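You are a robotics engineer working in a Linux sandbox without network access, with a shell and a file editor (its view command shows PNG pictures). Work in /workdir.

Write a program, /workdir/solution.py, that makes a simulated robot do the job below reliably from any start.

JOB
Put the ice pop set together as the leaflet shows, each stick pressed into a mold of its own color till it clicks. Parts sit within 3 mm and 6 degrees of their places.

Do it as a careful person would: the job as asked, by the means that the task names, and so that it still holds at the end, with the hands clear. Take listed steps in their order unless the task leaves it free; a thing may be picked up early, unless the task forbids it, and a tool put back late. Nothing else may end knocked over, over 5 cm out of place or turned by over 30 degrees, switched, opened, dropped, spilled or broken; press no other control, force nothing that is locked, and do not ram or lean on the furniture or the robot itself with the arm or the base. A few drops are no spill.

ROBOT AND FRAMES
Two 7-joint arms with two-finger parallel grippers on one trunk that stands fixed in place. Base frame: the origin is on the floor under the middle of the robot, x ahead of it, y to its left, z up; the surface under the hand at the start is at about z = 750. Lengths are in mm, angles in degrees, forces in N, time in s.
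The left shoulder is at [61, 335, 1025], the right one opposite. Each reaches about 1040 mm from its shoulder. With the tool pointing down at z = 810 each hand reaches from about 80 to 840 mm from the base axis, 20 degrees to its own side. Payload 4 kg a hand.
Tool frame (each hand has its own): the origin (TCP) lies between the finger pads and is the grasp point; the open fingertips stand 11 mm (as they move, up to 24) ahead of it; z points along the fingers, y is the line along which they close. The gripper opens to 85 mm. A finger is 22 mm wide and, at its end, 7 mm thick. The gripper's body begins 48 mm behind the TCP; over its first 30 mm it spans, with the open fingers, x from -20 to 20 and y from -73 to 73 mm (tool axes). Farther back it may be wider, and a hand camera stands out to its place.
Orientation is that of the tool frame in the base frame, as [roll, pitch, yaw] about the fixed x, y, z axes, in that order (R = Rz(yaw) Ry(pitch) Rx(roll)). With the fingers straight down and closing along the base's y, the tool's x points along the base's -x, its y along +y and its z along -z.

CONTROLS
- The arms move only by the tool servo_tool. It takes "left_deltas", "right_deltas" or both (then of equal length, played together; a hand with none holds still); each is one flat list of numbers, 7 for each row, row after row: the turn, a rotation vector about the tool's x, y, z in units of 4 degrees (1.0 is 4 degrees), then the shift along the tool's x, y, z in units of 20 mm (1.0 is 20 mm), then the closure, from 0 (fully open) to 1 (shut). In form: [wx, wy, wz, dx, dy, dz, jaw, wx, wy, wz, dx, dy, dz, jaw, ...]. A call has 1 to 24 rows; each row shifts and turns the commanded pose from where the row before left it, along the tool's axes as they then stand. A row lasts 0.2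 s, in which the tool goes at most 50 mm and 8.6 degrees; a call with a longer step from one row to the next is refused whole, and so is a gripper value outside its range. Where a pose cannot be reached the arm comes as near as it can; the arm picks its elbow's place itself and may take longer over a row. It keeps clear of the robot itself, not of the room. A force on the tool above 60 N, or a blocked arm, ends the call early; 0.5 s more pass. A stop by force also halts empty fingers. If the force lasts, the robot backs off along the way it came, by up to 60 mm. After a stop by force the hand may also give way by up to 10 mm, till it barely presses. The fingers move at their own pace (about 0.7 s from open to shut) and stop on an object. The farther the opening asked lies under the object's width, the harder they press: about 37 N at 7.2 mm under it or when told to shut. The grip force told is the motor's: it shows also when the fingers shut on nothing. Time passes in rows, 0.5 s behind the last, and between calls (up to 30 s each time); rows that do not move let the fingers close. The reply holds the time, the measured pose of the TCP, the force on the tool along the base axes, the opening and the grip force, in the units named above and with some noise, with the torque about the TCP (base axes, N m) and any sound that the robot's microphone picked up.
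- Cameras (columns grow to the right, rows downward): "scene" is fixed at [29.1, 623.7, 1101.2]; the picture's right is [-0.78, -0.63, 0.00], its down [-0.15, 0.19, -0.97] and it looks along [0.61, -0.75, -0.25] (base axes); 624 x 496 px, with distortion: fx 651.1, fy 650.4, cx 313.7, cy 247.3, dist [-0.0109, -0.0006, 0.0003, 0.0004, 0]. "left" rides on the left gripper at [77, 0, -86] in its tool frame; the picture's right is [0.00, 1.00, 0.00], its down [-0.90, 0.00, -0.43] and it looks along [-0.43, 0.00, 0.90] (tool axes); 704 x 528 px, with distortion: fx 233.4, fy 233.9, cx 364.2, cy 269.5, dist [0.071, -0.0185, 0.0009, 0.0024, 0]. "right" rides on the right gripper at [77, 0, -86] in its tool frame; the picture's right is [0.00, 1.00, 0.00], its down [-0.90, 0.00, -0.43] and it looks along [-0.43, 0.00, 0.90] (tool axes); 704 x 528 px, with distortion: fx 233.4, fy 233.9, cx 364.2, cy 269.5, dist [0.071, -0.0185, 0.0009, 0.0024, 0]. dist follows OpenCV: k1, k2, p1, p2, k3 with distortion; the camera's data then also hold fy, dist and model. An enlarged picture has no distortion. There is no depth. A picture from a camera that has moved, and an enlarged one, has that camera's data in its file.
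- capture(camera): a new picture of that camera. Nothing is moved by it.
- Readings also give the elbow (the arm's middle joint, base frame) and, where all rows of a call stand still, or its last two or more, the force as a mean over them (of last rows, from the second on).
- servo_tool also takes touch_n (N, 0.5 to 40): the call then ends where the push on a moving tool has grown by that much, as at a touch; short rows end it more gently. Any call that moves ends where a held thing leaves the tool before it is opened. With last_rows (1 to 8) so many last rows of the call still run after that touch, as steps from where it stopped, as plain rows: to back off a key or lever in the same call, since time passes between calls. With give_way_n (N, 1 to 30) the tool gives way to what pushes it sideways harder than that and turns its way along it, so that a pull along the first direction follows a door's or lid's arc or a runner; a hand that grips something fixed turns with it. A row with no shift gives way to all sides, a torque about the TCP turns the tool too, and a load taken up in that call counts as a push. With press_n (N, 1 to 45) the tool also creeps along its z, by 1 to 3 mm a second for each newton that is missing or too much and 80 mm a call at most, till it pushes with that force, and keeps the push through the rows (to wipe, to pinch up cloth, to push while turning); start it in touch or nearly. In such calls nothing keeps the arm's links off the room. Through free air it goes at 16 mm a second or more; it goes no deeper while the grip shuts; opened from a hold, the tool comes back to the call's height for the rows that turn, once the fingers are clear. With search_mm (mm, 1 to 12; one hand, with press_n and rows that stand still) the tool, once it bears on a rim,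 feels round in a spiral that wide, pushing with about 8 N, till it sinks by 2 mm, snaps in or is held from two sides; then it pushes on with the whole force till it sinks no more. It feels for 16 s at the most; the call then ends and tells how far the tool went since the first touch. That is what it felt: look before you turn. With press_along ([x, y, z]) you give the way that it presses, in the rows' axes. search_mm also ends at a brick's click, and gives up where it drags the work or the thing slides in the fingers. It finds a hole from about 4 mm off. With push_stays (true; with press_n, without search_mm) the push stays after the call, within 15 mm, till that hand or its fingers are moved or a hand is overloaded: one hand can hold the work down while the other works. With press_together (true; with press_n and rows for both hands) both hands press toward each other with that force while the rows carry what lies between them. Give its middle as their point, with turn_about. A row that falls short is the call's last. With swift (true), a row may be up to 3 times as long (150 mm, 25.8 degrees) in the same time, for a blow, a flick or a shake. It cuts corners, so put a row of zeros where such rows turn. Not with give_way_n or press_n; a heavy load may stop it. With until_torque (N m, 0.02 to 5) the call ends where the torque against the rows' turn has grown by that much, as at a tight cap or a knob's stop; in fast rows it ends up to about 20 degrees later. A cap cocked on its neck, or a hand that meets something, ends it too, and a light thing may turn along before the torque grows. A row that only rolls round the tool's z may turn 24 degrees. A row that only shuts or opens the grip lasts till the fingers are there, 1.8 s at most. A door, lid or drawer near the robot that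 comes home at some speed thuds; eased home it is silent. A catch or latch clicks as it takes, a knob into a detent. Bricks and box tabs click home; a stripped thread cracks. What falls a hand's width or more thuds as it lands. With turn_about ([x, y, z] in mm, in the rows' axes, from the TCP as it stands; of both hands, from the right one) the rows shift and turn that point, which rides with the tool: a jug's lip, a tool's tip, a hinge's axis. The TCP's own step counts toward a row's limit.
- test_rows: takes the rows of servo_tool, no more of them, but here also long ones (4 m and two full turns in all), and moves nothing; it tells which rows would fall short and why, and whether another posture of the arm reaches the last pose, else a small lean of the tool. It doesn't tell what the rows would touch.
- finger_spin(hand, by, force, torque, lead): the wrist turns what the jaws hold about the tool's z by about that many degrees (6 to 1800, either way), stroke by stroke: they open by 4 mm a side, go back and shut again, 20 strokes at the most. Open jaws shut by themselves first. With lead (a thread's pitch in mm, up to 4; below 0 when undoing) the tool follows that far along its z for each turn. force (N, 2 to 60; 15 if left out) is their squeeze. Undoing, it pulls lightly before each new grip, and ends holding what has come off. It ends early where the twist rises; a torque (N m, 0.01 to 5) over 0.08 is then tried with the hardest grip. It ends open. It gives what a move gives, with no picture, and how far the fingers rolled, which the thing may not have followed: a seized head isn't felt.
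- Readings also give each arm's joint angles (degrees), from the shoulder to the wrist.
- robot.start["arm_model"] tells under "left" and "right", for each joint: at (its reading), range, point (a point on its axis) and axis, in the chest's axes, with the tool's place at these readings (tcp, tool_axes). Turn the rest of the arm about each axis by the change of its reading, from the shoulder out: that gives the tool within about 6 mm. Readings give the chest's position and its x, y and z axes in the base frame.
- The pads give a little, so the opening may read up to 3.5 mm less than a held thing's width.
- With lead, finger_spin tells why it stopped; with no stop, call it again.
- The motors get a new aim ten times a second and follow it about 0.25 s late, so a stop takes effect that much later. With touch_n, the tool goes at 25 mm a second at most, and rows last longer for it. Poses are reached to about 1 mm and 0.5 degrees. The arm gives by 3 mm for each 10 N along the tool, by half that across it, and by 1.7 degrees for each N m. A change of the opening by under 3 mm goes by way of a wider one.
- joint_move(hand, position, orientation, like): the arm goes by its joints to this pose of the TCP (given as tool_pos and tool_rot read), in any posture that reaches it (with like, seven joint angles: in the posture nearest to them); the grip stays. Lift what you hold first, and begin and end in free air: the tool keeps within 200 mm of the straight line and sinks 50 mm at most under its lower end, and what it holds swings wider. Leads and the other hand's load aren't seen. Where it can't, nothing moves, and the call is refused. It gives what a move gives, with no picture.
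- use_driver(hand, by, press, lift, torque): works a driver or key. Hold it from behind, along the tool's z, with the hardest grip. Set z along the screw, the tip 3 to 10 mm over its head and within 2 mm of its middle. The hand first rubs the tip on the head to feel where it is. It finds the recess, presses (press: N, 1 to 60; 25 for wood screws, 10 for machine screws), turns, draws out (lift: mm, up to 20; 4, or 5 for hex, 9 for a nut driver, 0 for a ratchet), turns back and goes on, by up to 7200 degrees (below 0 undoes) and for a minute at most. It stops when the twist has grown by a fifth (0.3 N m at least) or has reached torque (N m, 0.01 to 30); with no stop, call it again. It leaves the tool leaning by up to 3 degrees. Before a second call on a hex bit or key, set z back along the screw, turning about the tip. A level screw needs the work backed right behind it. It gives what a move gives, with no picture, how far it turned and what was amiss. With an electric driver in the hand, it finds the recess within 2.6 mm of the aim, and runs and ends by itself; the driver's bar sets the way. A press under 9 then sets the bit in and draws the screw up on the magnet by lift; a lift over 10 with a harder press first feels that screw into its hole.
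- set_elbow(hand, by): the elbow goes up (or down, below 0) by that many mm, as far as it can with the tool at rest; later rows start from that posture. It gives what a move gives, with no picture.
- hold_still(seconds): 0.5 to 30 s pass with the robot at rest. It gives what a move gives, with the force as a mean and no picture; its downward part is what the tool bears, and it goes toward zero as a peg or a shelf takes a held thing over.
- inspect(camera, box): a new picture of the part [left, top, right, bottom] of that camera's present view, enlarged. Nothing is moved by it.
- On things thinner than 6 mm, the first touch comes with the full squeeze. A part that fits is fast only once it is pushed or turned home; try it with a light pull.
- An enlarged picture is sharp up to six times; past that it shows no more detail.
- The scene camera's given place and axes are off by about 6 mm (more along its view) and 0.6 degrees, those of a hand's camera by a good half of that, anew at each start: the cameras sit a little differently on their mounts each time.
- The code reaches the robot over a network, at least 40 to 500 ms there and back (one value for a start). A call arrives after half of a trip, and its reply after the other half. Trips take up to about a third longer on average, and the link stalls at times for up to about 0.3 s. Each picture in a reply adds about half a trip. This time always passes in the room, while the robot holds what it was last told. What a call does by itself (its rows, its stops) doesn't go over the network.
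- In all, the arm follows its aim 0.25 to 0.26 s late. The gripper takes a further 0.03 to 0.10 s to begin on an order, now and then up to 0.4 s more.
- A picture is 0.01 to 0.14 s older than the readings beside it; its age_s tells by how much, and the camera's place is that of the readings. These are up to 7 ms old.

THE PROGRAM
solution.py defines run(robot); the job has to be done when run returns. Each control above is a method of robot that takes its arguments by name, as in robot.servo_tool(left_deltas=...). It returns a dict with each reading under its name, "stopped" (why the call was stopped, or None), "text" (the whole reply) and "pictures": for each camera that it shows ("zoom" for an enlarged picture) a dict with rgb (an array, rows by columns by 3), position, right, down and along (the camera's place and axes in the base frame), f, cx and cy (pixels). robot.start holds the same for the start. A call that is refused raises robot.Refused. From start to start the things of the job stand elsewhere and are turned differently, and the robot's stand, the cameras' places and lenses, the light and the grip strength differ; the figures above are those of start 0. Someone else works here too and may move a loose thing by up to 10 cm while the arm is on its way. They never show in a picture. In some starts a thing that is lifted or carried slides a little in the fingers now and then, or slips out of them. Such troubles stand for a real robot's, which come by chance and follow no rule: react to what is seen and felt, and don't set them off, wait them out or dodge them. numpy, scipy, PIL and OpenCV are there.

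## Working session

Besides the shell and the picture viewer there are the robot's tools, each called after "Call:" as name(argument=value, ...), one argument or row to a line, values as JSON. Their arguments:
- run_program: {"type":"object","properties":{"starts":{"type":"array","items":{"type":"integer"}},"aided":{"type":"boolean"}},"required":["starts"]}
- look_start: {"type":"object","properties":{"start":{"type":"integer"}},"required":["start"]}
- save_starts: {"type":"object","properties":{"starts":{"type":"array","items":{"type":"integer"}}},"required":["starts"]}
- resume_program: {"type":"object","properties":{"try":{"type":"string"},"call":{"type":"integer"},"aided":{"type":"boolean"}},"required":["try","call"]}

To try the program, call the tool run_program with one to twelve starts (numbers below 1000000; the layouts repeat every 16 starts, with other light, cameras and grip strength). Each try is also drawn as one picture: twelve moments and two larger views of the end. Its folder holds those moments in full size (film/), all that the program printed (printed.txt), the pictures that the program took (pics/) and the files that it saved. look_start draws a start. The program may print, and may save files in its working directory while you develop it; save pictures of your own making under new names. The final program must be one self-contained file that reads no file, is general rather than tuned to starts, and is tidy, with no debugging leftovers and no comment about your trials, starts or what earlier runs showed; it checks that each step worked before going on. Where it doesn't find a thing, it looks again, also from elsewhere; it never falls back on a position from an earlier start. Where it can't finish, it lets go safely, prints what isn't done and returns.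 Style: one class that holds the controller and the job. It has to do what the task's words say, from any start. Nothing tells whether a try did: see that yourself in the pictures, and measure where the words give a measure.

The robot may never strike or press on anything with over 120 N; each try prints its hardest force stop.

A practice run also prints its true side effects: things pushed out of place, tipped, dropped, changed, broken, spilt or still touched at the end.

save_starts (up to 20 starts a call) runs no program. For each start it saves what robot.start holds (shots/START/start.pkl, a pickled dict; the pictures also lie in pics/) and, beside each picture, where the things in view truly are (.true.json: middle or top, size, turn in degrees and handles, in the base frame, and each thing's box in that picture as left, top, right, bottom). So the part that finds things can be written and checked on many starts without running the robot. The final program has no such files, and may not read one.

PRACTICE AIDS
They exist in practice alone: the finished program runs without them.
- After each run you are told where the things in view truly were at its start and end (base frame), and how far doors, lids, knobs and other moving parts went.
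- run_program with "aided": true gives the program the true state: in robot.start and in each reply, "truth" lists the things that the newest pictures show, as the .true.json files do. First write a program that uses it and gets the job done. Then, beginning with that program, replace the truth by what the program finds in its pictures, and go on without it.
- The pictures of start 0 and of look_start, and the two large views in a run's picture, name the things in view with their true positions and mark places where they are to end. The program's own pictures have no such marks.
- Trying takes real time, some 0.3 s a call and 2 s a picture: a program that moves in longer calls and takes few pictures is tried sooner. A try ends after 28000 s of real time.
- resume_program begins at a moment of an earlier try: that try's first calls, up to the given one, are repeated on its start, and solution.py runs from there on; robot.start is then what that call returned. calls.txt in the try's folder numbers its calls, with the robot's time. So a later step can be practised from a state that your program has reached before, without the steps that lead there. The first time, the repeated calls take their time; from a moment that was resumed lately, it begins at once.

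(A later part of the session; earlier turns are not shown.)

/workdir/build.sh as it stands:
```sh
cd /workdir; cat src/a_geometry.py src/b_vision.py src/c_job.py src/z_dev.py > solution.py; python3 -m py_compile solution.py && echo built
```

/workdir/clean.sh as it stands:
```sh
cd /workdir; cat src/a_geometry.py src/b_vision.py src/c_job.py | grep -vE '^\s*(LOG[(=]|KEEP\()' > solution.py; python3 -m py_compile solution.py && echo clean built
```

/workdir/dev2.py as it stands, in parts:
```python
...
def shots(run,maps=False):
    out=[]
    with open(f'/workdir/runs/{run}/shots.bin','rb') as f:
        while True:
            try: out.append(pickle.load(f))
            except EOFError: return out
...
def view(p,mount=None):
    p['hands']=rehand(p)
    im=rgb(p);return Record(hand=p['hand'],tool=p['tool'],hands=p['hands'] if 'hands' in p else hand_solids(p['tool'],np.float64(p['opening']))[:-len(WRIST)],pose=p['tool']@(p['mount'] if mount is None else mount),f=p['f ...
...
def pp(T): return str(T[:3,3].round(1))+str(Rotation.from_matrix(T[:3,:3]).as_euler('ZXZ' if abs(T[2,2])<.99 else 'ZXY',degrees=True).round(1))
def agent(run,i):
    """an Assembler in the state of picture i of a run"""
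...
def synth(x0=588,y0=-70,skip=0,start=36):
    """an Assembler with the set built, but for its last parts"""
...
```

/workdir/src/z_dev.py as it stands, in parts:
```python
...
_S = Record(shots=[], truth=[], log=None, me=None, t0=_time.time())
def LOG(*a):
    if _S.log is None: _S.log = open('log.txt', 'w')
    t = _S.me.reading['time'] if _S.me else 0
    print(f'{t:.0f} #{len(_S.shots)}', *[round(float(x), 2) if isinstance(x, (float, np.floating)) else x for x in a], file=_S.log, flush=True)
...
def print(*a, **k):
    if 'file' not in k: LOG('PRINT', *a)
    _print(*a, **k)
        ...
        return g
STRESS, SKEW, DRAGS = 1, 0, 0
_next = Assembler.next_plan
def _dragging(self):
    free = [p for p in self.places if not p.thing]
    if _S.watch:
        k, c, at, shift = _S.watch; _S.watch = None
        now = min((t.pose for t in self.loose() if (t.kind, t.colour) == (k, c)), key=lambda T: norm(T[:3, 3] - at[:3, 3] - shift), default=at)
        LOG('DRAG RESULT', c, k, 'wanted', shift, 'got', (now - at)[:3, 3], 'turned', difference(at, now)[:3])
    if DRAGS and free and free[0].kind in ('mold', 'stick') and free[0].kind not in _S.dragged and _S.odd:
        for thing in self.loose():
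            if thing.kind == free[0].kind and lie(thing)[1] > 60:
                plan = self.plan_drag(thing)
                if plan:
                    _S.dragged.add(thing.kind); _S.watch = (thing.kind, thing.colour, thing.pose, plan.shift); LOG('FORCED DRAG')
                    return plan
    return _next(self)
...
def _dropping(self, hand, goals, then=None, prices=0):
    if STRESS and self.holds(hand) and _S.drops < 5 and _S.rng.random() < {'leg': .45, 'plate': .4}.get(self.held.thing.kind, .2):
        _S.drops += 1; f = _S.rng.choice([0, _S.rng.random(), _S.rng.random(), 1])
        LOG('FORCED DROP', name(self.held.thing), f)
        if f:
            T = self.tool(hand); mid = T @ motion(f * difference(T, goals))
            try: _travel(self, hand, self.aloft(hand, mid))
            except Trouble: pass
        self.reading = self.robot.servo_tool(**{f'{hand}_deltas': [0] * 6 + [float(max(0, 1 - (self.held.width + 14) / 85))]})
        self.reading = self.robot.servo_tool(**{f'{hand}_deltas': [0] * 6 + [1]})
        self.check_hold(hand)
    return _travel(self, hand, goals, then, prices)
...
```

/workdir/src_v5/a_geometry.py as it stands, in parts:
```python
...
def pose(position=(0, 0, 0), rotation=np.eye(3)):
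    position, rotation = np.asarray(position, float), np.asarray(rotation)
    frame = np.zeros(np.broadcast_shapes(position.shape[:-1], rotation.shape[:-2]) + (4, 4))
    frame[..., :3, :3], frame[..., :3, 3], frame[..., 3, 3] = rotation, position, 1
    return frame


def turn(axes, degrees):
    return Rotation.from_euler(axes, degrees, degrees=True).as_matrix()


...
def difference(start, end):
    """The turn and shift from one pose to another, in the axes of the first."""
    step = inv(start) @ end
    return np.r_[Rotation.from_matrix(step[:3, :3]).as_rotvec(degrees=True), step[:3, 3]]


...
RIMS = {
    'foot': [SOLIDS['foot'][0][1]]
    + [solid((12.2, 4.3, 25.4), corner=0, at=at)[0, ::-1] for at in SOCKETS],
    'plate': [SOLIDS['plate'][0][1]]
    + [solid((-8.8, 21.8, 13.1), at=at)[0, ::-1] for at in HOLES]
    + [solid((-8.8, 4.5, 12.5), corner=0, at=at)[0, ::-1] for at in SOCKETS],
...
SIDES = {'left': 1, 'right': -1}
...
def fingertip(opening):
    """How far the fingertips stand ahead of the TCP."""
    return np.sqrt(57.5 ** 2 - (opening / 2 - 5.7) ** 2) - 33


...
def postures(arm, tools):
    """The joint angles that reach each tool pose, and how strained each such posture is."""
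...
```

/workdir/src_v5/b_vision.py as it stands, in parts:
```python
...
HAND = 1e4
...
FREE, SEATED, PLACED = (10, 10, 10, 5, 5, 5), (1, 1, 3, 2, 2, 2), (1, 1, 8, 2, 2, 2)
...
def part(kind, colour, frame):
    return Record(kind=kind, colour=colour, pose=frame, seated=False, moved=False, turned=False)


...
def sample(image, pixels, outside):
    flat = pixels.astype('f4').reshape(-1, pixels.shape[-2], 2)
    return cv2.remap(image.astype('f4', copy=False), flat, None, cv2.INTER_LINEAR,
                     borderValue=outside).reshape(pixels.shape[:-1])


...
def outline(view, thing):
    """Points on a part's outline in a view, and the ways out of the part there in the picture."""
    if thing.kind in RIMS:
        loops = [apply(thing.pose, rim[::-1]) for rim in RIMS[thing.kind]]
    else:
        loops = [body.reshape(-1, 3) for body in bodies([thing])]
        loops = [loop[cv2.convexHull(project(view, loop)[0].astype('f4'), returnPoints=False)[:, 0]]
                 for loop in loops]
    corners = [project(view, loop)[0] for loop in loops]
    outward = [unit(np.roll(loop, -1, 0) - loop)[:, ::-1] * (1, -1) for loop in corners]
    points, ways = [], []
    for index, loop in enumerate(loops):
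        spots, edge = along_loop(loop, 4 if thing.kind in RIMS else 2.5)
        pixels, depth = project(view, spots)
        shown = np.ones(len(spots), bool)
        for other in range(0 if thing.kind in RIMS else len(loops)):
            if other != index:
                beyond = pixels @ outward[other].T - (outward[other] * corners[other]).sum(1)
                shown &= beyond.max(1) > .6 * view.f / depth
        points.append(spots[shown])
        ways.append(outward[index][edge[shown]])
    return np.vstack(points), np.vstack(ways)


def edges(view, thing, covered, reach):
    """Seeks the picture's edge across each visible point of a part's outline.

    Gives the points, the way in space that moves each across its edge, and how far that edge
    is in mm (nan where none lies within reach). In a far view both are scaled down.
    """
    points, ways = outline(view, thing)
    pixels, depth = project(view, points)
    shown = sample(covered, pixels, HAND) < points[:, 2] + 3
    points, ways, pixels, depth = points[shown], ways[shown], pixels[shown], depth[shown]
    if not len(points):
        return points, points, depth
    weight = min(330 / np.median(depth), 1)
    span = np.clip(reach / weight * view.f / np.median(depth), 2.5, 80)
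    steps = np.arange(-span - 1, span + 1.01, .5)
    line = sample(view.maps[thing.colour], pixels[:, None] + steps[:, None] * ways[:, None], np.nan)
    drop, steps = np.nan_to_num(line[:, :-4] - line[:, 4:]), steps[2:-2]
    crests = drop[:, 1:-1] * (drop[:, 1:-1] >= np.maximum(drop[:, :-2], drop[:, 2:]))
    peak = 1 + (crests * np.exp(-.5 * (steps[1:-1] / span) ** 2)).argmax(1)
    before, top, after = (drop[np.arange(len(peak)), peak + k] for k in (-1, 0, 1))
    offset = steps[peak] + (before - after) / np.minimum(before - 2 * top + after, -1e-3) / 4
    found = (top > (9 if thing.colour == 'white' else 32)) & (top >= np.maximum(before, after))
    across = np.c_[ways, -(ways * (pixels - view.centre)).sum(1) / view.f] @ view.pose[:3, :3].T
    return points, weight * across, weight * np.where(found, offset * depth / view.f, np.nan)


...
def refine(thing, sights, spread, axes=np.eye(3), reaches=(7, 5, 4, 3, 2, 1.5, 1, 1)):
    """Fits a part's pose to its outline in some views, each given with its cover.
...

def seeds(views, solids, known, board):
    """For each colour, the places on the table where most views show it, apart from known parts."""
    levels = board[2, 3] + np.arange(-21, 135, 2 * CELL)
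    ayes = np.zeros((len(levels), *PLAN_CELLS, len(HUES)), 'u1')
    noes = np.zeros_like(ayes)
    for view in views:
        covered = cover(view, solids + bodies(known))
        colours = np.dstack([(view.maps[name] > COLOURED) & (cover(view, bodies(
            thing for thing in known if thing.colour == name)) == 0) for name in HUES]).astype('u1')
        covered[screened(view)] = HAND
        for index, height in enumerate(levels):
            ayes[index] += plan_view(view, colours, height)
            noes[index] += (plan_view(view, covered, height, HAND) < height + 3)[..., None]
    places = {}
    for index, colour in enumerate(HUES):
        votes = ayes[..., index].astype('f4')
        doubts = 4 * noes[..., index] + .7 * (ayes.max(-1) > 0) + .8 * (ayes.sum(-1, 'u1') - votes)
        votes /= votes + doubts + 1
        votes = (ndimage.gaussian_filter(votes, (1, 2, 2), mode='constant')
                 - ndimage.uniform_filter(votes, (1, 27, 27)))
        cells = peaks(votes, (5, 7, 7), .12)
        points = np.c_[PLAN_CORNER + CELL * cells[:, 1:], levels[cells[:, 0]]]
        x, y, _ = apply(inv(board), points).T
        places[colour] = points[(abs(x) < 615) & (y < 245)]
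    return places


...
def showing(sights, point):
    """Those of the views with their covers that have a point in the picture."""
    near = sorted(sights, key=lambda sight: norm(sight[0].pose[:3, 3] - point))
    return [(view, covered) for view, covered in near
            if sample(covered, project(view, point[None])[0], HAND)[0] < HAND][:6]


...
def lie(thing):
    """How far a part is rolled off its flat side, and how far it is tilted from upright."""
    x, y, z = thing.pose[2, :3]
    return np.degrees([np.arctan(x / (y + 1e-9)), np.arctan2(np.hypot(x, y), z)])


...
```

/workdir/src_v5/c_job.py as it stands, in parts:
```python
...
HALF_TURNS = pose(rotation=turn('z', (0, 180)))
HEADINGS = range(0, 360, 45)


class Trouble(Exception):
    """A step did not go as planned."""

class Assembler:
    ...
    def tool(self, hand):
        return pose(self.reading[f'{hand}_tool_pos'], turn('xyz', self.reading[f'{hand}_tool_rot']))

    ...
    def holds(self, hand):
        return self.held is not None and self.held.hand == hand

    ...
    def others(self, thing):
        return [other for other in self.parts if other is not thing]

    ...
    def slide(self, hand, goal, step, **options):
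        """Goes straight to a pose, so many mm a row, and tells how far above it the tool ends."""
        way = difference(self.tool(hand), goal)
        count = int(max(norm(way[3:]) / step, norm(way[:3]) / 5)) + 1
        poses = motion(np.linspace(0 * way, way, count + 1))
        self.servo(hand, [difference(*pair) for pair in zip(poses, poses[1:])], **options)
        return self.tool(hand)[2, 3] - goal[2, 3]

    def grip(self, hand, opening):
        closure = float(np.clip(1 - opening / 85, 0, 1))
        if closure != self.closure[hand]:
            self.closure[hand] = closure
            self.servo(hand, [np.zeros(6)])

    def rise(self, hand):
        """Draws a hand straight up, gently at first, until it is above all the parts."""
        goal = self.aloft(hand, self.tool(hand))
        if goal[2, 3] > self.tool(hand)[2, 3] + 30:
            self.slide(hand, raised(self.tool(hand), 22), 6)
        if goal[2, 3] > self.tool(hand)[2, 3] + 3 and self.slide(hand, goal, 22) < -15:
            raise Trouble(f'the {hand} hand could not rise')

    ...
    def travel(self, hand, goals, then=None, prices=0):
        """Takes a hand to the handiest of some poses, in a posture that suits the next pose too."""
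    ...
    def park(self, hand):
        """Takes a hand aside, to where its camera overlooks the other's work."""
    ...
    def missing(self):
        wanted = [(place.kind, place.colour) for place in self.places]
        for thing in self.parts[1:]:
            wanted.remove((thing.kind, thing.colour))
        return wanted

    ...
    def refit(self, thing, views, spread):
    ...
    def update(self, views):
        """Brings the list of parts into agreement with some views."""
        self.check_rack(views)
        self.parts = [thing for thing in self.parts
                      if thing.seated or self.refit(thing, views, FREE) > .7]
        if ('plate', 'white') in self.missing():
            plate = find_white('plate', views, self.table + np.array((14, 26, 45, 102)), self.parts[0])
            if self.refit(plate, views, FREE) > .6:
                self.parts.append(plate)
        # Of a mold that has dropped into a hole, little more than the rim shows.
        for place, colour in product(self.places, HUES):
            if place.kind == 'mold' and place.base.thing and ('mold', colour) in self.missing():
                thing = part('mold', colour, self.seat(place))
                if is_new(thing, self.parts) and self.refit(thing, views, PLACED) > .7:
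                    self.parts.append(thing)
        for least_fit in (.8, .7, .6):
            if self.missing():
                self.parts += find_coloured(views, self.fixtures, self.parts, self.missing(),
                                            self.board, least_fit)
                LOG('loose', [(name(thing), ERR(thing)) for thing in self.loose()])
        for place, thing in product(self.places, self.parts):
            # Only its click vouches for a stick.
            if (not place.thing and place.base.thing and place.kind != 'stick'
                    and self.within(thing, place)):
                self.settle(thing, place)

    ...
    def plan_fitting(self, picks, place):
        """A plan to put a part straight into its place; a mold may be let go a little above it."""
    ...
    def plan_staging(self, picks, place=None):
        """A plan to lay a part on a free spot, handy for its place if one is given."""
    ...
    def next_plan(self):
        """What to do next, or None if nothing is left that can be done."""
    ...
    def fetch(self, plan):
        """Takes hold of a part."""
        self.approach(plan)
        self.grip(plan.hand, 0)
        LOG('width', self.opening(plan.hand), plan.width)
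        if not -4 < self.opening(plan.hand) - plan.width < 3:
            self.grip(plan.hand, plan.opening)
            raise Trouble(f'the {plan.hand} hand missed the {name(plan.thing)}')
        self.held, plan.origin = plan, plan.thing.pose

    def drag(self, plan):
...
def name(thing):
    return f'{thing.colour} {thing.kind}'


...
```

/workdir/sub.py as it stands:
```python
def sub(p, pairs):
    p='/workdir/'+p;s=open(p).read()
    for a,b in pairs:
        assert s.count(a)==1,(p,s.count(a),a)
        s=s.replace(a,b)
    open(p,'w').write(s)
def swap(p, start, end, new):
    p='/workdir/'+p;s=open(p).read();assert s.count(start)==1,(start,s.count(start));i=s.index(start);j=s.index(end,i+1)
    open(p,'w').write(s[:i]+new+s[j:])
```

View /workdir/v/m.png

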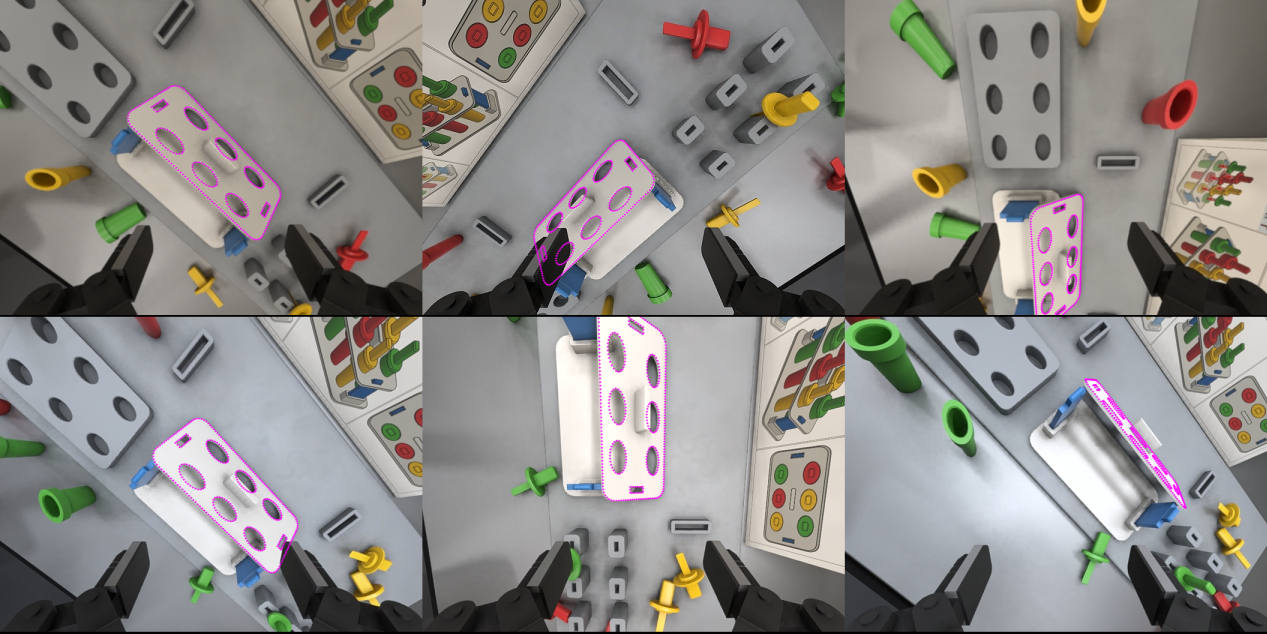

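```bash
cd /workdir && cat > e.py <<'EOF'
from sub import *
sub('src/b_vision.py',[
("""    points, ways = [], []
    for index, loop in enumerate(loops):""","""    facing = thing.kind not in RIMS or difference(thing.pose, view.pose)[5] > 0
    points, ways = [], []
    for index, loop in enumerate(loops):"""),
("shown = np.ones(len(spots), bool)","shown = np.full(len(spots), facing)"),
("def seeds(views,",'''def find_leaning(sights, foot):
    """The plate where its outline best fits the views, of the ways it can lean on the legs."""
    def score(plate):
        offsets = [edges(view, plate, covered, 5)[2] for view, covered in sights]
        return np.mean(abs(np.concatenate(offsets + [[np.nan] * 50])) < 4)

    sights, plates = showing(sights, foot[:3, 3]), []
    for side, tilt, x, yaw in product((0, 180), range(44, 75, 7), range(-60, 61, 12), (-7, 0, 7)):
        edge = pose((x, 25 + 76 / np.tan(np.radians(tilt)), -13), turn('xz', (-tilt, yaw)))
        frame = foot @ pose(rotation=turn('z', side)) @ edge @ pose((0, -57, 14))
        plates.append(part('plate', 'white', frame))
    likeliest = sorted(plates, key=score)[-8:]
    return max(likeliest, key=lambda plate: refine(plate, sights, FREE) if sights else 0)


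def seeds(views,''')])
sub('src/c_job.py',[("""            if self.refit(plate, views, FREE) > .6:
                self.parts.append(plate)
""","""            fit = self.refit(plate, views, FREE)
            if fit < .6:
                plate = find_leaning(self.sights(plate, views), self.parts[0].pose)
                fit = self.refit(plate, views, FREE)
            if fit > .6:
                self.parts.append(plate)
""")])
EOF
python3 e.py; cat > t26.py <<'EOF'
from dev2 import *
import dev2
dev2.LOG=lambda *a:print(*a) if a[0]=='check' and a[2]=='plate' else None
for run,ii in (('023_start60',(49,61,73)),('023_start65',(49,61,73)),('023_start62',(49,)),('023_start64',(94,))):
  for i in ii:
    S=shots(run);V=[view(p) for p in S[i:i+12]];a=agent(run,i+11);del S
    a.parts=[t for t in a.parts if t.kind!='plate']
    t0=time.time();a.update(V);print(run,i,a.missing(),[pp(t.pose) for t in a.parts if t.kind=='plate'],round(time.time()-t0))
    if i==ii[0] and not a.missing():
        p=a.next_plan();print(p and (name(p.thing),p.hand,getattr(p,'width',0),p.cost,p.shift,(p.thing.pose@p.grasp)[:3,2],p.shift is None and (bool(p.place),(p.target@p.grasp)[:3,2])))
EOF
python3 t26.py
```

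```text
check white plate False 0.26 Traceback (most recent call last):
  File "/workdir/t26.py", line 8, in <module>
    t0=time.time();a.update(V);print(run,i,a.missing(),[pp(t.pose) for t in a.parts if t.kind=='plate'],round(time.time()-t0))
                   ~~~~~~~~^^^
  File "<string>", line 1193, in update
  File "<string>", line 565, in find_leaning
  File "<string>", line 557, in score
  File "<string>", line 421, in edges
  File "<string>", line 370, in sample
ValueError: cannot reshape array of size 0 into shape (0,2)
```

```bash
cd /workdir && cat > e.py <<'EOF'
from sub import *
sub('src/b_vision.py',[
("""    facing = thing.kind not in RIMS or difference(thing.pose, view.pose)[5] > 0
""",""),
("shown = np.full(len(spots), facing)","shown = np.ones(len(spots), bool)"),
("""    shown = sample(covered, pixels, HAND) < points[:, 2] + 3
""","""    facing = thing.kind not in RIMS or (inv(thing.pose) @ view.pose)[2, 3] > 0
    shown = facing & (sample(covered, pixels, HAND) < points[:, 2] + 3)
""")])
EOF
python3 e.py; python3 t26.py
```

```text
check white plate False 0.26 
check white plate False 0.74 
023_start60 49 [] ['[606.   79.5 813. ][  90.    45.6 -179.7]'] 6
('white plate', 'left', np.int64(56), np.float64(2.134188761254409), None, array([-0.,  0., -1.]), (True, array([ 0.7, -0. , -0.7])))
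check white plate False 0.19 
check white plate False 0.75 
023_start60 61 [] ['[605.5  79.4 813.6][ 90.4  45.2 179.5]'] 6
check white plate False 0.26 
check white plate False 0.65 
023_start60 73 [] ['[606.2  80.1 812.3][ 90.1  45.6 179.9]'] 6
check white plate False 0.32 
check white plate False 0.72 
023_start65 49 [] ['[610.7  25.2 812. ][  90.1   42.7 -180. ]'] 6
('white plate', 'left', np.int64(56), np.float64(2.029657799043334), None, array([ 0.,  0., -1.]), (True, array([ 0.7, -0. , -0.7])))
check white plate False 0.26 
check white plate False 0.82 
023_start65 61 [] ['[610.8  25.3 811.7][ 90.2  42.4 179.8]'] 5
check white plate False 0.26 
check white plate False 0.67 
023_start65 73 [] ['[610.8  25.5 811.7][ 90.1  42.5 180. ]'] 6
check white plate False 0.26 
check white plate False 0.23 
023_start62 49 [('plate', 'white')] [] 10
check white plate False 0.23 
check white plate False 0.32 
023_start64 94 [('plate', 'white')] [] 13
```

```bash
cd /workdir && cat > e.py <<'EOF'
from sub import *
sub('src/c_job.py',[
("HEADINGS = range(0, 360, 45)\n","""HEADINGS = range(0, 360, 45)
# The plate looks alike from both faces, and the fingers fit through its two middle holes.
OVERTURN = pose((0, 0, -22), turn('x', 180))
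THROUGH_HOLES = pose((0, 0, fingertip(41) - 17), turn('y', 180)) @ HALF_TURNS
"""),
("""        if not -4 < self.opening(plan.hand) - plan.width < 3:
            self.grip(plan.hand, plan.opening)
            raise Trouble(f'the {plan.hand} hand missed the {name(plan.thing)}')
        self.held, plan.origin = plan, plan.thing.pose
""",'''        width = self.opening(plan.hand)
        if -4 < width - plan.width < 3:
            self.held, plan.origin = plan, plan.thing.pose
            return
        self.grip(plan.hand, plan.opening)
        # A plate that has no handle on top lies upside down.
        if plan.thing.kind == 'plate' and plan.fitting and width < 3 and lie(plan.thing)[1] < 35:
            return self.turn_over(plan.thing, plan.hand, plan.place)
        raise Trouble(f'the {plan.hand} hand missed the {name(plan.thing)}')

    def turn_over(self, plate, hand, place):
        """Lifts the plate by two holes and holds it on edge, for the other hand to take its handle."""
        strain = self.strain(hand, plate.pose @ THROUGH_HOLES, plate.kind, plate.pose)
        lift = Record(thing=plate, hand=hand, grasp=THROUGH_HOLES[strain.argmin()], width=41,
                      opening=54, fitting=False, place=None, cost=0)
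        self.rise(hand)
        self.fetch(lift)
        lift.grasp, lift.origin = OVERTURN @ lift.grasp, plate.pose @ OVERTURN
        self.rise(hand)
        on_edge = pose(self.board[:3, 3] + (-60, 0, 205), turn('x', 90 * SIDES[hand]))
        self.travel(hand, on_edge @ HALF_TURNS @ lift.grasp)
        plate.pose = self.tool(hand) @ inv(lift.grasp)
        picks = [pick for pick in self.picks(plate, self.others(plate)) if pick.hand != hand]
        plan = place and self.plan_fitting(picks, place) or self.plan_staging(picks)
        LOG('TURN OVER', hand, plan and (plan.width, plan.cost, bool(plan.place), (plate.pose @ plan.grasp)[:3, 2]))
        if not plan:
            raise Trouble('the plate cannot be turned over')
        # The hand that holds the plate stays where it is, as if it were parked.
        self.held, self.parked = None, {hand}
        try:
            self.fetch(plan)
        finally:
            self.parked.clear()
            if not self.held:
                self.rise(plan.hand)
                self.held = lift
                self.park(plan.hand)
        plan.origin = lift.origin @ OVERTURN
        self.grip(hand, lift.opening)
        self.slide(hand, self.tool(hand) @ pose((0, 0, -70)), 10)
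        self.park(hand)
''')])
sub('src/z_dev.py',[("STRESS, SKEW, DRAGS = 1, 0, 0","STRESS, SKEW, DRAGS, PLATE = 0, 0, 0, 1"),
("""    if STRESS and self.holds(hand) and _S.drops < 5 and _S.rng.random() < {'leg': .45, 'plate': .4}.get(self.held.thing.kind, .2):
        _S.drops += 1; f = _S.rng.choice([0, _S.rng.random(), _S.rng.random(), 1])
""","""    if self.holds(hand) and (PLATE and not _S.drops and self.held.thing.kind == 'plate' or STRESS and _S.drops < 5 and _S.rng.random() < {'leg': .45, 'plate': .4}.get(self.held.thing.kind, .2)):
        _S.drops += 1; f = _S.rng.uniform(.6, .95) if PLATE else _S.rng.choice([0, _S.rng.random(), _S.rng.random(), 1])
"""),
("    if _S.watch:","    if PLATE and free[0].kind == 'mold': self.setbacks = 99; return None\n    if _S.watch:")])
EOF
python3 e.py; cat > t27.py <<'EOF'
from dev2 import *
for x0,y0 in ((538,-120),(588,80),(538,80),(588,-70)):
  for hand in SIDES:
    a=synth(x0,y0,13);plate=part('plate','white',pose((x0+124,y0,796),turn('xz',(20,-90))));a.parts.append(plate)
    place=[p for p in a.places if p.kind=='plate'][0]
    st=a.strain(hand,plate.pose@THROUGH_HOLES,'plate',plate.pose);g=OVERTURN@THROUGH_HOLES[st.argmin()]
    on_edge=pose(a.board[:3,3]+(-60,0,205),turn('x',90*SIDES[hand]))
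    s2=postures(a.arms[hand],on_edge@HALF_TURNS@g)[1].min(1)
    plate.pose=on_edge
    picks=[p for p in a.picks(plate,a.others(plate)) if p.hand!=hand];plan=a.plan_fitting(picks,place)
    print(x0,y0,hand,st,s2,len(picks),plan and (plan.width,round(plan.cost,1),(plate.pose@plan.grasp)[:3,2],(plan.target@plan.grasp)[:3,2]))
EOF
python3 t27.py
```

```text
538 -120 left [0.1 0.1] [0.4 0.4] 38 (np.int64(56), np.float64(2.9), array([-0. ,  0.9, -0.5]), array([ 0.5, -0. , -0.9]))
538 -120 right [0. 0.] [0.4 0.4] 40 (np.int64(56), np.float64(2.5), array([ 0. , -0.5, -0.9]), array([ 0.9,  0. , -0.5]))
588 80 left [0. 0.] [0.4 0.4] 38 (np.int64(56), np.float64(2.5), array([-0. ,  0.5, -0.9]), array([ 0.9, -0. , -0.5]))
588 80 right [0.1 0.1] [0.4 0.4] 40 (np.int64(56), np.float64(2.4), array([ 0. , -0.5, -0.9]), array([ 0.9,  0. , -0.5]))
538 80 left [0.1 0.1] [0.4 0.4] 38 (np.int64(56), np.float64(2.6), array([-0. ,  0.5, -0.9]), array([ 0.9, -0. , -0.5]))
538 80 right [0.1 0.1] [0.4 0.4] 40 (np.int64(56), np.float64(2.9), array([ 0. , -0.9, -0.5]), array([ 0.5,  0. , -0.9]))
588 -70 left [0.1 0.1] [0.4 0.4] 42 (np.int64(56), np.float64(2.3), array([-0. ,  0.5, -0.9]), array([ 0.9, -0. , -0.5]))
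588 -70 right [0. 0.] [0.4 0.4] 36 (np.int64(56), np.float64(2.5), array([ 0. , -0.5, -0.9]), array([ 0.9,  0. , -0.5]))
```

```bash
cd /workdir && sh build.sh && python3 -m py_compile solution.py; rm -f runs/023_start{57,58,59,61,63,66}/shots.bin
```

```text
built
```

Call:
run_program(
  starts=[67,68,69,70,71,72,73,74],
  aided=true,
)

```text
start 67: the program ran to its end; ended at 447 s after 216 calls; force stops 0; side effects: none; picture: runs/024_start67/film.png
truly, at the start (base frame, mm): blue stand leg middle [743.0, 205.0, 804.0], turned -90.0 degrees; blue stand leg middle [743.0, -145.0, 804.0], turned -90.0 degrees; white rack plate middle [748.0, 30.0, 776.0], turned -90.0 degrees; red ice pop mold middle [712.0, 369.0, 805.0], turned 137.0 degrees; yellow ice pop mold middle [513.0, 443.0, 805.0], turned 12.0 degrees; green ice pop mold middle [462.0, 56.0, 793.0], turned 16.0 degrees; green ice pop mold middle [496.0, 352.0, 805.0], turned -99.0 degrees; red ice pop mold middle [701.0, 288.0, 805.0], turned 17.0 degrees; yellow ice pop mold middle [468.0, 171.0, 793.0], turned -57.0 degrees; red ice pop stick middle [698.0, -199.0, 779.0], turned -152.0 degrees; yellow ice pop stick middle [672.0, -385.0, 779.0], turned -44.0 degrees; green ice pop stick middle [548.0, -354.0, 779.0], turned -130.0 degrees; green ice pop stick middle [671.0, -275.0, 779.0], turned -169.0 degrees; red ice pop stick middle [423.0, -202.0, 767.0], turned 157.0 degrees; yellow ice pop stick middle [467.0, -234.0, 767.0], turned -3.0 degrees; ice pop stand foot middle [588.0, 30.0, 775.0], turned -90.0 degrees
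truly, at the end (base frame, mm): blue stand leg middle [588.0, 138.0, 810.0], turned -90.0 degrees; blue stand leg middle [588.0, -78.0, 810.0], turned -90.0 degrees; white rack plate middle [587.0, 30.0, 852.0], turned -90.0 degrees; red ice pop mold middle [712.0, 369.0, 805.0], turned 137.0 degrees; yellow ice pop mold middle [513.0, 443.0, 805.0], turned 12.0 degrees; green ice pop mold middle [462.0, 56.0, 793.0], turned 16.0 degrees; green ice pop mold middle [496.0, 352.0, 805.0], turned -99.0 degrees; red ice pop mold middle [701.0, 288.0, 805.0], turned 17.0 degrees; yellow ice pop mold middle [468.0, 171.0, 793.0], turned -57.0 degrees; red ice pop stick middle [698.0, -199.0, 779.0], turned -152.0 degrees; yellow ice pop stick middle [672.0, -385.0, 779.0], turned -44.0 degrees; green ice pop stick middle [548.0, -354.0, 779.0], turned -130.0 degrees; green ice pop stick middle [671.0, -275.0, 779.0], turned -169.0 degrees; red ice pop stick middle [423.0, -202.0, 767.0], turned 157.0 degrees; yellow ice pop stick middle [467.0, -234.0, 767.0], turned -3.0 degrees
the blue leg slipped out; looking again
the white plate slipped out; looking again
Not done: yellow mold, red mold, red mold, green mold, green mold, yellow mold, red stick, yellow stick, green stick, green stick, red stick, yellow stick

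start 68: the program ran to its end; ended at 389 s after 193 calls; force stops 0; side effects: none; picture: runs/024_start68/film.png
truly, at the start (base frame, mm): blue stand leg middle [743.0, 105.0, 804.0], turned -90.0 degrees; blue stand leg middle [743.0, -245.0, 804.0], turned -90.0 degrees; white rack plate middle [748.0, -70.0, 776.0], turned -90.0 degrees; red ice pop mold middle [540.0, 439.0, 763.0], turned 138.0 degrees; yellow ice pop mold middle [675.0, 304.0, 805.0], turned 12.0 degrees; green ice pop mold middle [496.0, 273.0, 805.0], turned 55.0 degrees; green ice pop mold middle [498.0, 161.0, 805.0], turned 176.0 degrees; red ice pop mold middle [481.0, -18.0, 793.0], turned 110.0 degrees; yellow ice pop mold middle [473.0, 74.0, 793.0], turned 88.0 degrees; red ice pop stick middle [475.0, -247.0, 770.0], turned 178.0 degrees; yellow ice pop stick middle [510.0, -176.0, 777.0], turned 93.0 degrees; green ice pop stick middle [778.0, -351.0, 779.0], turned -113.0 degrees; green ice pop stick middle [709.0, -336.0, 779.0], turned -154.0 degrees; red ice pop stick middle [627.0, -209.0, 780.0], turned -72.0 degrees; yellow ice pop stick middle [711.0, -456.0, 779.0], turned 113.0 degrees; ice pop stand foot middle [588.0, -70.0, 775.0], turned -90.0 degrees
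truly, at the end (base frame, mm): blue stand leg middle [588.0, -178.0, 810.0], turned -90.0 degrees; blue stand leg middle [588.0, 38.0, 810.0], turned -90.0 degrees; white rack plate middle [588.0, -70.0, 852.0], turned -90.0 degrees; red ice pop mold middle [540.0, 439.0, 763.0], turned 138.0 degrees; yellow ice pop mold middle [675.0, 304.0, 805.0], turned 12.0 degrees; green ice pop mold middle [496.0, 273.0, 805.0], turned 55.0 degrees; green ice pop mold middle [498.0, 161.0, 805.0], turned 176.0 degrees; red ice pop mold middle [481.0, -18.0, 793.0], turned 110.0 degrees; yellow ice pop mold middle [473.0, 74.0, 793.0], turned 88.0 degrees; red ice pop stick middle [475.0, -247.0, 770.0], turned 178.0 degrees; yellow ice pop stick middle [398.0, -130.0, 767.0], turned 64.0 degrees; green ice pop stick middle [778.0, -351.0, 779.0], turned -113.0 degrees; green ice pop stick middle [709.0, -336.0, 779.0], turned -154.0 degrees; red ice pop stick middle [399.0, -370.0, 767.0], turned -80.0 degrees; yellow ice pop stick middle [711.0, -456.0, 779.0], turned 113.0 degrees
the white plate slipped out; looking again
Not done: yellow mold, red mold, red mold, green mold, green mold, yellow mold, red stick, yellow stick, green stick, green stick, red stick, yellow stick

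start 69: the program ran to its end; ended at 913 s after 453 calls; force stops 0; side effects: none; picture: runs/024_start69/film.png
truly, at the start (base frame, mm): blue stand leg middle [693.0, 255.0, 804.0], turned -90.0 degrees; blue stand leg middle [693.0, -95.0, 804.0], turned -90.0 degrees; white rack plate middle [698.0, 80.0, 776.0], turned -90.0 degrees; red ice pop mold middle [616.0, 255.0, 805.0], turned -96.0 degrees; yellow ice pop mold middle [455.0, 323.0, 805.0], turned -81.0 degrees; green ice pop mold middle [626.0, 473.0, 805.0], turned -105.0 degrees; green ice pop mold middle [497.0, 495.0, 805.0], turned 53.0 degrees; red ice pop mold middle [386.0, 253.0, 763.0], turned -104.0 degrees; yellow ice pop mold middle [703.0, 326.0, 805.0], turned 162.0 degrees; red ice pop stick middle [671.0, -235.0, 779.0], turned -148.0 degrees; yellow ice pop stick middle [373.0, 74.0, 767.0], turned 156.0 degrees; green ice pop stick middle [656.0, -293.0, 779.0], turned -97.0 degrees; green ice pop stick middle [448.0, -312.0, 779.0], turned 143.0 degrees; red ice pop stick middle [624.0, -152.0, 779.0], turned 175.0 degrees; yellow ice pop stick middle [263.0, -72.0, 767.0], turned -92.0 degrees; ice pop stand foot middle [538.0, 80.0, 775.0], turned -90.0 degrees
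truly, at the end (base frame, mm): blue stand leg middle [538.0, -28.0, 810.0], turned 90.0 degrees; blue stand leg middle [538.0, 188.0, 810.0], turned -90.0 degrees; white rack plate middle [653.0, 84.0, 776.0], turned -88.0 degrees; red ice pop mold middle [616.0, 255.0, 805.0], turned -96.0 degrees; yellow ice pop mold middle [455.0, 323.0, 805.0], turned -81.0 degrees; green ice pop mold middle [626.0, 473.0, 805.0], turned -105.0 degrees; green ice pop mold middle [497.0, 495.0, 805.0], turned 53.0 degrees; red ice pop mold middle [386.0, 253.0, 763.0], turned -104.0 degrees; yellow ice pop mold middle [703.0, 326.0, 805.0], turned 162.0 degrees; red ice pop stick middle [671.0, -235.0, 779.0], turned -148.0 degrees; yellow ice pop stick middle [373.0, 74.0, 767.0], turned 156.0 degrees; green ice pop stick middle [656.0, -293.0, 779.0], turned -97.0 degrees; green ice pop stick middle [448.0, -312.0, 779.0], turned 143.0 degrees; red ice pop stick middle [624.0, -152.0, 779.0], turned 175.0 degrees; yellow ice pop stick middle [263.0, -72.0, 767.0], turned -92.0 degrees
the white plate slipped out; looking again
the right arm has no free way; looking again
the left arm has no free way; looking again
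the left arm has no free way; looking again
the left arm has no free way; looking again
the left arm has no free way; looking again
the left arm has no free way; looking again
the right arm has no free way; looking again
the left arm has no free way; looking again
the right arm has no free way; looking again
Not done: white plate, yellow mold, red mold, red mold, green mold, green mold, yellow mold, red stick, yellow stick, green stick, green stick, red stick, yellow stick

start 70: the program ran to its end; ended at 1697 s after 765 calls; force stops 0; side effects: none; picture: runs/024_start70/film.png
truly, at the start (base frame, mm): blue stand leg middle [743.0, 105.0, 804.0], turned -90.0 degrees; blue stand leg middle [743.0, -245.0, 804.0], turned -90.0 degrees; white rack plate middle [748.0, -70.0, 776.0], turned -90.0 degrees; red ice pop mold middle [678.0, 288.0, 805.0], turned 59.0 degrees; yellow ice pop mold middle [460.0, 180.0, 793.0], turned -102.0 degrees; green ice pop mold middle [715.0, 184.0, 805.0], turned 144.0 degrees; green ice pop mold middle [597.0, 344.0, 805.0], turned -31.0 degrees; red ice pop mold middle [804.0, 189.0, 805.0], turned 133.0 degrees; yellow ice pop mold middle [511.0, 97.0, 805.0], turned -125.0 degrees; red ice pop stick middle [547.0, -458.0, 779.0], turned 67.0 degrees; yellow ice pop stick middle [455.0, -100.0, 767.0], turned -39.0 degrees; green ice pop stick middle [740.0, -396.0, 779.0], turned 124.0 degrees; green ice pop stick middle [387.0, -358.0, 767.0], turned 94.0 degrees; red ice pop stick middle [513.0, -302.0, 779.0], turned -95.0 degrees; yellow ice pop stick middle [735.0, -288.0, 779.0], turned -127.0 degrees; ice pop stand foot middle [588.0, -70.0, 775.0], turned -90.0 degrees
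truly, at the end (base frame, mm): blue stand leg middle [587.0, -176.0, 810.0], turned -89.0 degrees; blue stand leg middle [584.0, 40.0, 810.0], turned -89.0 degrees; white rack plate middle [586.0, -68.0, 852.0], turned 91.0 degrees; red ice pop mold middle [678.0, 288.0, 805.0], turned 59.0 degrees; yellow ice pop mold middle [460.0, 180.0, 793.0], turned -102.0 degrees; green ice pop mold middle [715.0, 184.0, 805.0], turned 144.0 degrees; green ice pop mold middle [597.0, 344.0, 805.0], turned -31.0 degrees; red ice pop mold middle [804.0, 189.0, 805.0], turned 133.0 degrees; yellow ice pop mold middle [511.0, 97.0, 805.0], turned -125.0 degrees; red ice pop stick middle [547.0, -458.0, 779.0], turned 67.0 degrees; yellow ice pop stick middle [455.0, -100.0, 767.0], turned -39.0 degrees; green ice pop stick middle [740.0, -396.0, 779.0], turned 124.0 degrees; green ice pop stick middle [387.0, -358.0, 767.0], turned 94.0 degrees; red ice pop stick middle [512.0, -302.0, 779.0], turned -94.0 degrees; yellow ice pop stick middle [735.0, -288.0, 779.0], turned -127.0 degrees
the white plate slipped out; looking again
the white plate is no longer where it was; looking again
the white plate is no longer where it was; looking again
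the white plate is no longer where it was; looking again
the white plate is no longer where it was; looking again
the white plate is no longer where it was; looking again
the white plate is no longer where it was; looking again
the white plate is no longer where it was; looking again
the white plate is no longer where it was; looking again
the white plate is no longer where it was; looking again
Not done: yellow mold, red mold, red mold, green mold, green mold, yellow mold, red stick, yellow stick, green stick, green stick, red stick, yellow stick

start 71: the program ran to its end; ended at 337 s after 171 calls; force stops 0; side effects: none; picture: runs/024_start71/film.png
truly, at the start (base frame, mm): blue stand leg middle [693.0, 205.0, 804.0], turned -90.0 degrees; blue stand leg middle [693.0, -145.0, 804.0], turned -90.0 degrees; white rack plate middle [698.0, 30.0, 776.0], turned -90.0 degrees; red ice pop mold middle [686.0, 347.0, 805.0], turned -2.0 degrees; yellow ice pop mold middle [417.0, 354.0, 793.0], turned -16.0 degrees; green ice pop mold middle [378.0, 168.0, 763.0], turned 91.0 degrees; green ice pop mold middle [547.0, 438.0, 805.0], turned 102.0 degrees; red ice pop mold middle [697.0, 286.0, 805.0], turned -43.0 degrees; yellow ice pop mold middle [624.0, 435.0, 805.0], turned 162.0 degrees; red ice pop stick middle [390.0, -257.0, 767.0], turned 164.0 degrees; yellow ice pop stick middle [557.0, -408.0, 770.0], turned 88.0 degrees; green ice pop stick middle [689.0, -330.0, 779.0], turned 76.0 degrees; green ice pop stick middle [576.0, -132.0, 779.0], turned 115.0 degrees; red ice pop stick middle [459.0, -256.0, 779.0], turned -141.0 degrees; yellow ice pop stick middle [685.0, -208.0, 779.0], turned -126.0 degrees; ice pop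 stand foot middle [538.0, 30.0, 775.0], turned -90.0 degrees
truly, at the end (base frame, mm): blue stand leg middle [538.0, -78.0, 810.0], turned -90.0 degrees; blue stand leg middle [538.0, 138.0, 810.0], turned -90.0 degrees; white rack plate middle [539.0, 30.0, 852.0], turned -90.0 degrees; red ice pop mold middle [686.0, 347.0, 805.0], turned -1.0 degrees; yellow ice pop mold middle [417.0, 354.0, 793.0], turned -16.0 degrees; green ice pop mold middle [378.0, 168.0, 763.0], turned 91.0 degrees; green ice pop mold middle [547.0, 438.0, 805.0], turned 103.0 degrees; red ice pop mold middle [697.0, 286.0, 805.0], turned -43.0 degrees; yellow ice pop mold middle [624.0, 435.0, 805.0], turned 162.0 degrees; red ice pop stick middle [390.0, -257.0, 767.0], turned 164.0 degrees; yellow ice pop stick middle [557.0, -408.0, 770.0], turned 88.0 degrees; green ice pop stick middle [689.0, -330.0, 779.0], turned 76.0 degrees; green ice pop stick middle [349.0, -62.0, 767.0], turned 111.0 degrees; red ice pop stick middle [459.0, -256.0, 779.0], turned -141.0 degrees; yellow ice pop stick middle [685.0, -208.0, 779.0], turned -126.0 degrees
the white plate slipped out; looking again
Not done: yellow mold, red mold, red mold, green mold, green mold, yellow mold, red stick, yellow stick, green stick, green stick, red stick, yellow stick

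start 72: the program ran to its end; ended at 990 s after 474 calls; force stops 0; side effects: none; picture: runs/024_start72/film.png
truly, at the start (base frame, mm): blue stand leg middle [693.0, 255.0, 804.0], turned -90.0 degrees; blue stand leg middle [693.0, -95.0, 804.0], turned -90.0 degrees; white rack plate middle [698.0, 80.0, 776.0], turned -90.0 degrees; red ice pop mold middle [647.0, 312.0, 805.0], turned -75.0 degrees; yellow ice pop mold middle [477.0, 545.0, 763.0], turned 174.0 degrees; green ice pop mold middle [430.0, 226.0, 793.0], turned 95.0 degrees; green ice pop mold middle [638.0, 384.0, 805.0], turned -45.0 degrees; red ice pop mold middle [421.0, 154.0, 793.0], turned -126.0 degrees; yellow ice pop mold middle [738.0, 334.0, 805.0], turned -6.0 degrees; red ice pop stick middle [660.0, -184.0, 779.0], turned 39.0 degrees; yellow ice pop stick middle [538.0, -214.0, 779.0], turned 12.0 degrees; green ice pop stick middle [457.0, -215.0, 779.0], turned 29.0 degrees; green ice pop stick middle [515.0, -305.0, 779.0], turned 84.0 degrees; red ice pop stick middle [576.0, -344.0, 779.0], turned -1.0 degrees; yellow ice pop stick middle [340.0, -156.0, 767.0], turned -64.0 degrees; ice pop stand foot middle [538.0, 80.0, 775.0], turned -90.0 degrees
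truly, at the end (base frame, mm): blue stand leg middle [538.0, -28.0, 810.0], turned -90.0 degrees; blue stand leg middle [538.0, 188.0, 810.0], turned -90.0 degrees; white rack plate middle [665.0, 82.0, 776.0], turned -89.0 degrees; red ice pop mold middle [647.0, 312.0, 805.0], turned -75.0 degrees; yellow ice pop mold middle [477.0, 545.0, 763.0], turned 174.0 degrees; green ice pop mold middle [430.0, 226.0, 793.0], turned 95.0 degrees; green ice pop mold middle [638.0, 384.0, 805.0], turned -45.0 degrees; red ice pop mold middle [421.0, 154.0, 793.0], turned -126.0 degrees; yellow ice pop mold middle [738.0, 334.0, 805.0], turned -6.0 degrees; red ice pop stick middle [660.0, -184.0, 779.0], turned 39.0 degrees; yellow ice pop stick middle [538.0, -214.0, 779.0], turned 12.0 degrees; green ice pop stick middle [457.0, -215.0, 779.0], turned 29.0 degrees; green ice pop stick middle [515.0, -305.0, 779.0], turned 84.0 degrees; red ice pop stick middle [576.0, -344.0, 778.0], turned -1.0 degrees; yellow ice pop stick middle [340.0, -156.0, 767.0], turned -64.0 degrees
the white plate slipped out; looking again
the left arm has no free way; looking again
the right arm has no free way; looking again
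the left arm has no free way; looking again
the left arm has no free way; looking again
the left arm has no free way; looking again
the right arm has no free way; looking again
the left arm has no free way; looking again
the left arm has no free way; looking again
the left arm has no free way; looking again
Not done: white plate, yellow mold, red mold, red mold, green mold, green mold, yellow mold, red stick, yellow stick, green stick, green stick, red stick, yellow stick

start 73: the program ran to its end; ended at 1075 s after 465 calls; force stops 0; side effects: none; picture: runs/024_start73/film.png
truly, at the start (base frame, mm): blue stand leg middle [743.0, 105.0, 804.0], turned -90.0 degrees; blue stand leg middle [743.0, -245.0, 804.0], turned -90.0 degrees; white rack plate middle [748.0, -70.0, 776.0], turned -90.0 degrees; red ice pop mold middle [692.0, 296.0, 805.0], turned 104.0 degrees; yellow ice pop mold middle [531.0, 403.0, 763.0], turned 42.0 degrees; green ice pop mold middle [476.0, 244.0, 793.0], turned 117.0 degrees; green ice pop mold middle [717.0, 225.0, 805.0], turned 33.0 degrees; red ice pop mold middle [762.0, 151.0, 805.0], turned -103.0 degrees; yellow ice pop mold middle [623.0, 130.0, 805.0], turned -90.0 degrees; red ice pop stick middle [704.0, -410.0, 779.0], turned 127.0 degrees; yellow ice pop stick middle [679.0, -255.0, 779.0], turned -128.0 degrees; green ice pop stick middle [676.0, -327.0, 779.0], turned -163.0 degrees; green ice pop stick middle [505.0, -276.0, 780.0], turned -56.0 degrees; red ice pop stick middle [511.0, -415.0, 779.0], turned -32.0 degrees; yellow ice pop stick middle [579.0, -311.0, 795.0], turned -85.0 degrees; ice pop stand foot middle [588.0, -70.0, 775.0], turned -90.0 degrees
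truly, at the end (base frame, mm): blue stand leg middle [588.0, -178.0, 810.0], turned -90.0 degrees; blue stand leg middle [588.0, 38.0, 810.0], turned -90.0 degrees; white rack plate middle [698.0, -70.0, 776.0], turned -90.0 degrees; red ice pop mold middle [692.0, 296.0, 805.0], turned 104.0 degrees; yellow ice pop mold middle [531.0, 403.0, 763.0], turned 42.0 degrees; green ice pop mold middle [476.0, 244.0, 793.0], turned 117.0 degrees; green ice pop mold middle [717.0, 225.0, 805.0], turned 33.0 degrees; red ice pop mold middle [762.0, 151.0, 805.0], turned -103.0 degrees; yellow ice pop mold middle [623.0, 130.0, 805.0], turned -90.0 degrees; red ice pop stick middle [704.0, -410.0, 779.0], turned 127.0 degrees; yellow ice pop stick middle [679.0, -255.0, 779.0], turned -128.0 degrees; green ice pop stick middle [676.0, -327.0, 779.0], turned -163.0 degrees; green ice pop stick middle [505.0, -276.0, 780.0], turned -56.0 degrees; red ice pop stick middle [511.0, -415.0, 779.0], turned -32.0 degrees; yellow ice pop stick middle [579.0, -311.0, 795.0], turned -86.0 degrees
the white plate slipped out; looking again
the right arm has no free way; looking again
the left arm has no free way; looking again
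the right arm has no free way; looking again
the left arm has no free way; looking again
the right arm has no free way; looking again
the right arm has no free way; looking again
the left arm has no free way; looking again
the right arm has no free way; looking again
the left arm has no free way; looking again
Not done: white plate, yellow mold, red mold, red mold, green mold, green mold, yellow mold, red stick, yellow stick, green stick, green stick, red stick, yellow stick

start 74: the program ran to its end; ended at 308 s after 156 calls; force stops 0; side effects: none; picture: runs/024_start74/film.png
truly, at the start (base frame, mm): blue stand leg middle [743.0, 205.0, 804.0], turned -90.0 degrees; blue stand leg middle [743.0, -145.0, 804.0], turned -90.0 degrees; white rack plate middle [748.0, 30.0, 776.0], turned -90.0 degrees; red ice pop mold middle [458.0, 44.0, 793.0], turned 169.0 degrees; yellow ice pop mold middle [748.0, 281.0, 805.0], turned 68.0 degrees; green ice pop mold middle [480.0, 379.0, 793.0], turned -109.0 degrees; green ice pop mold middle [670.0, 273.0, 805.0], turned 82.0 degrees; red ice pop mold middle [558.0, 436.0, 805.0], turned 94.0 degrees; yellow ice pop mold middle [441.0, 235.0, 763.0], turned 102.0 degrees; red ice pop stick middle [399.0, -355.0, 767.0], turned -62.0 degrees; yellow ice pop stick middle [566.0, -350.0, 779.0], turned -115.0 degrees; green ice pop stick middle [368.0, -205.0, 767.0], turned -100.0 degrees; green ice pop stick middle [751.0, -214.0, 779.0], turned 105.0 degrees; red ice pop stick middle [671.0, -383.0, 779.0], turned 159.0 degrees; yellow ice pop stick middle [406.0, -70.0, 767.0], turned 38.0 degrees; ice pop stand foot middle [588.0, 30.0, 775.0], turned -90.0 degrees
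truly, at the end (base frame, mm): blue stand leg middle [588.0, -78.0, 810.0], turned -90.0 degrees; blue stand leg middle [588.0, 138.0, 810.0], turned -90.0 degrees; white rack plate middle [588.0, 30.0, 852.0], turned -90.0 degrees; red ice pop mold middle [458.0, 44.0, 793.0], turned 169.0 degrees; yellow ice pop mold middle [748.0, 281.0, 805.0], turned 68.0 degrees; green ice pop mold middle [480.0, 379.0, 793.0], turned -109.0 degrees; green ice pop mold middle [670.0, 273.0, 805.0], turned 82.0 degrees; red ice pop mold middle [558.0, 436.0, 805.0], turned 94.0 degrees; yellow ice pop mold middle [441.0, 235.0, 763.0], turned 102.0 degrees; red ice pop stick middle [399.0, -355.0, 767.0], turned -62.0 degrees; yellow ice pop stick middle [566.0, -350.0, 779.0], turned -115.0 degrees; green ice pop stick middle [368.0, -205.0, 767.0], turned -100.0 degrees; green ice pop stick middle [751.0, -214.0, 779.0], turned 105.0 degrees; red ice pop stick middle [671.0, -383.0, 779.0], turned 159.0 degrees; yellow ice pop stick middle [406.0, -70.0, 767.0], turned 38.0 degrees
the white plate slipped out; looking again
Not done: yellow mold, red mold, red mold, green mold, green mold, yellow mold, red stick, yellow stick, green stick, green stick, red stick, yellow stick
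```

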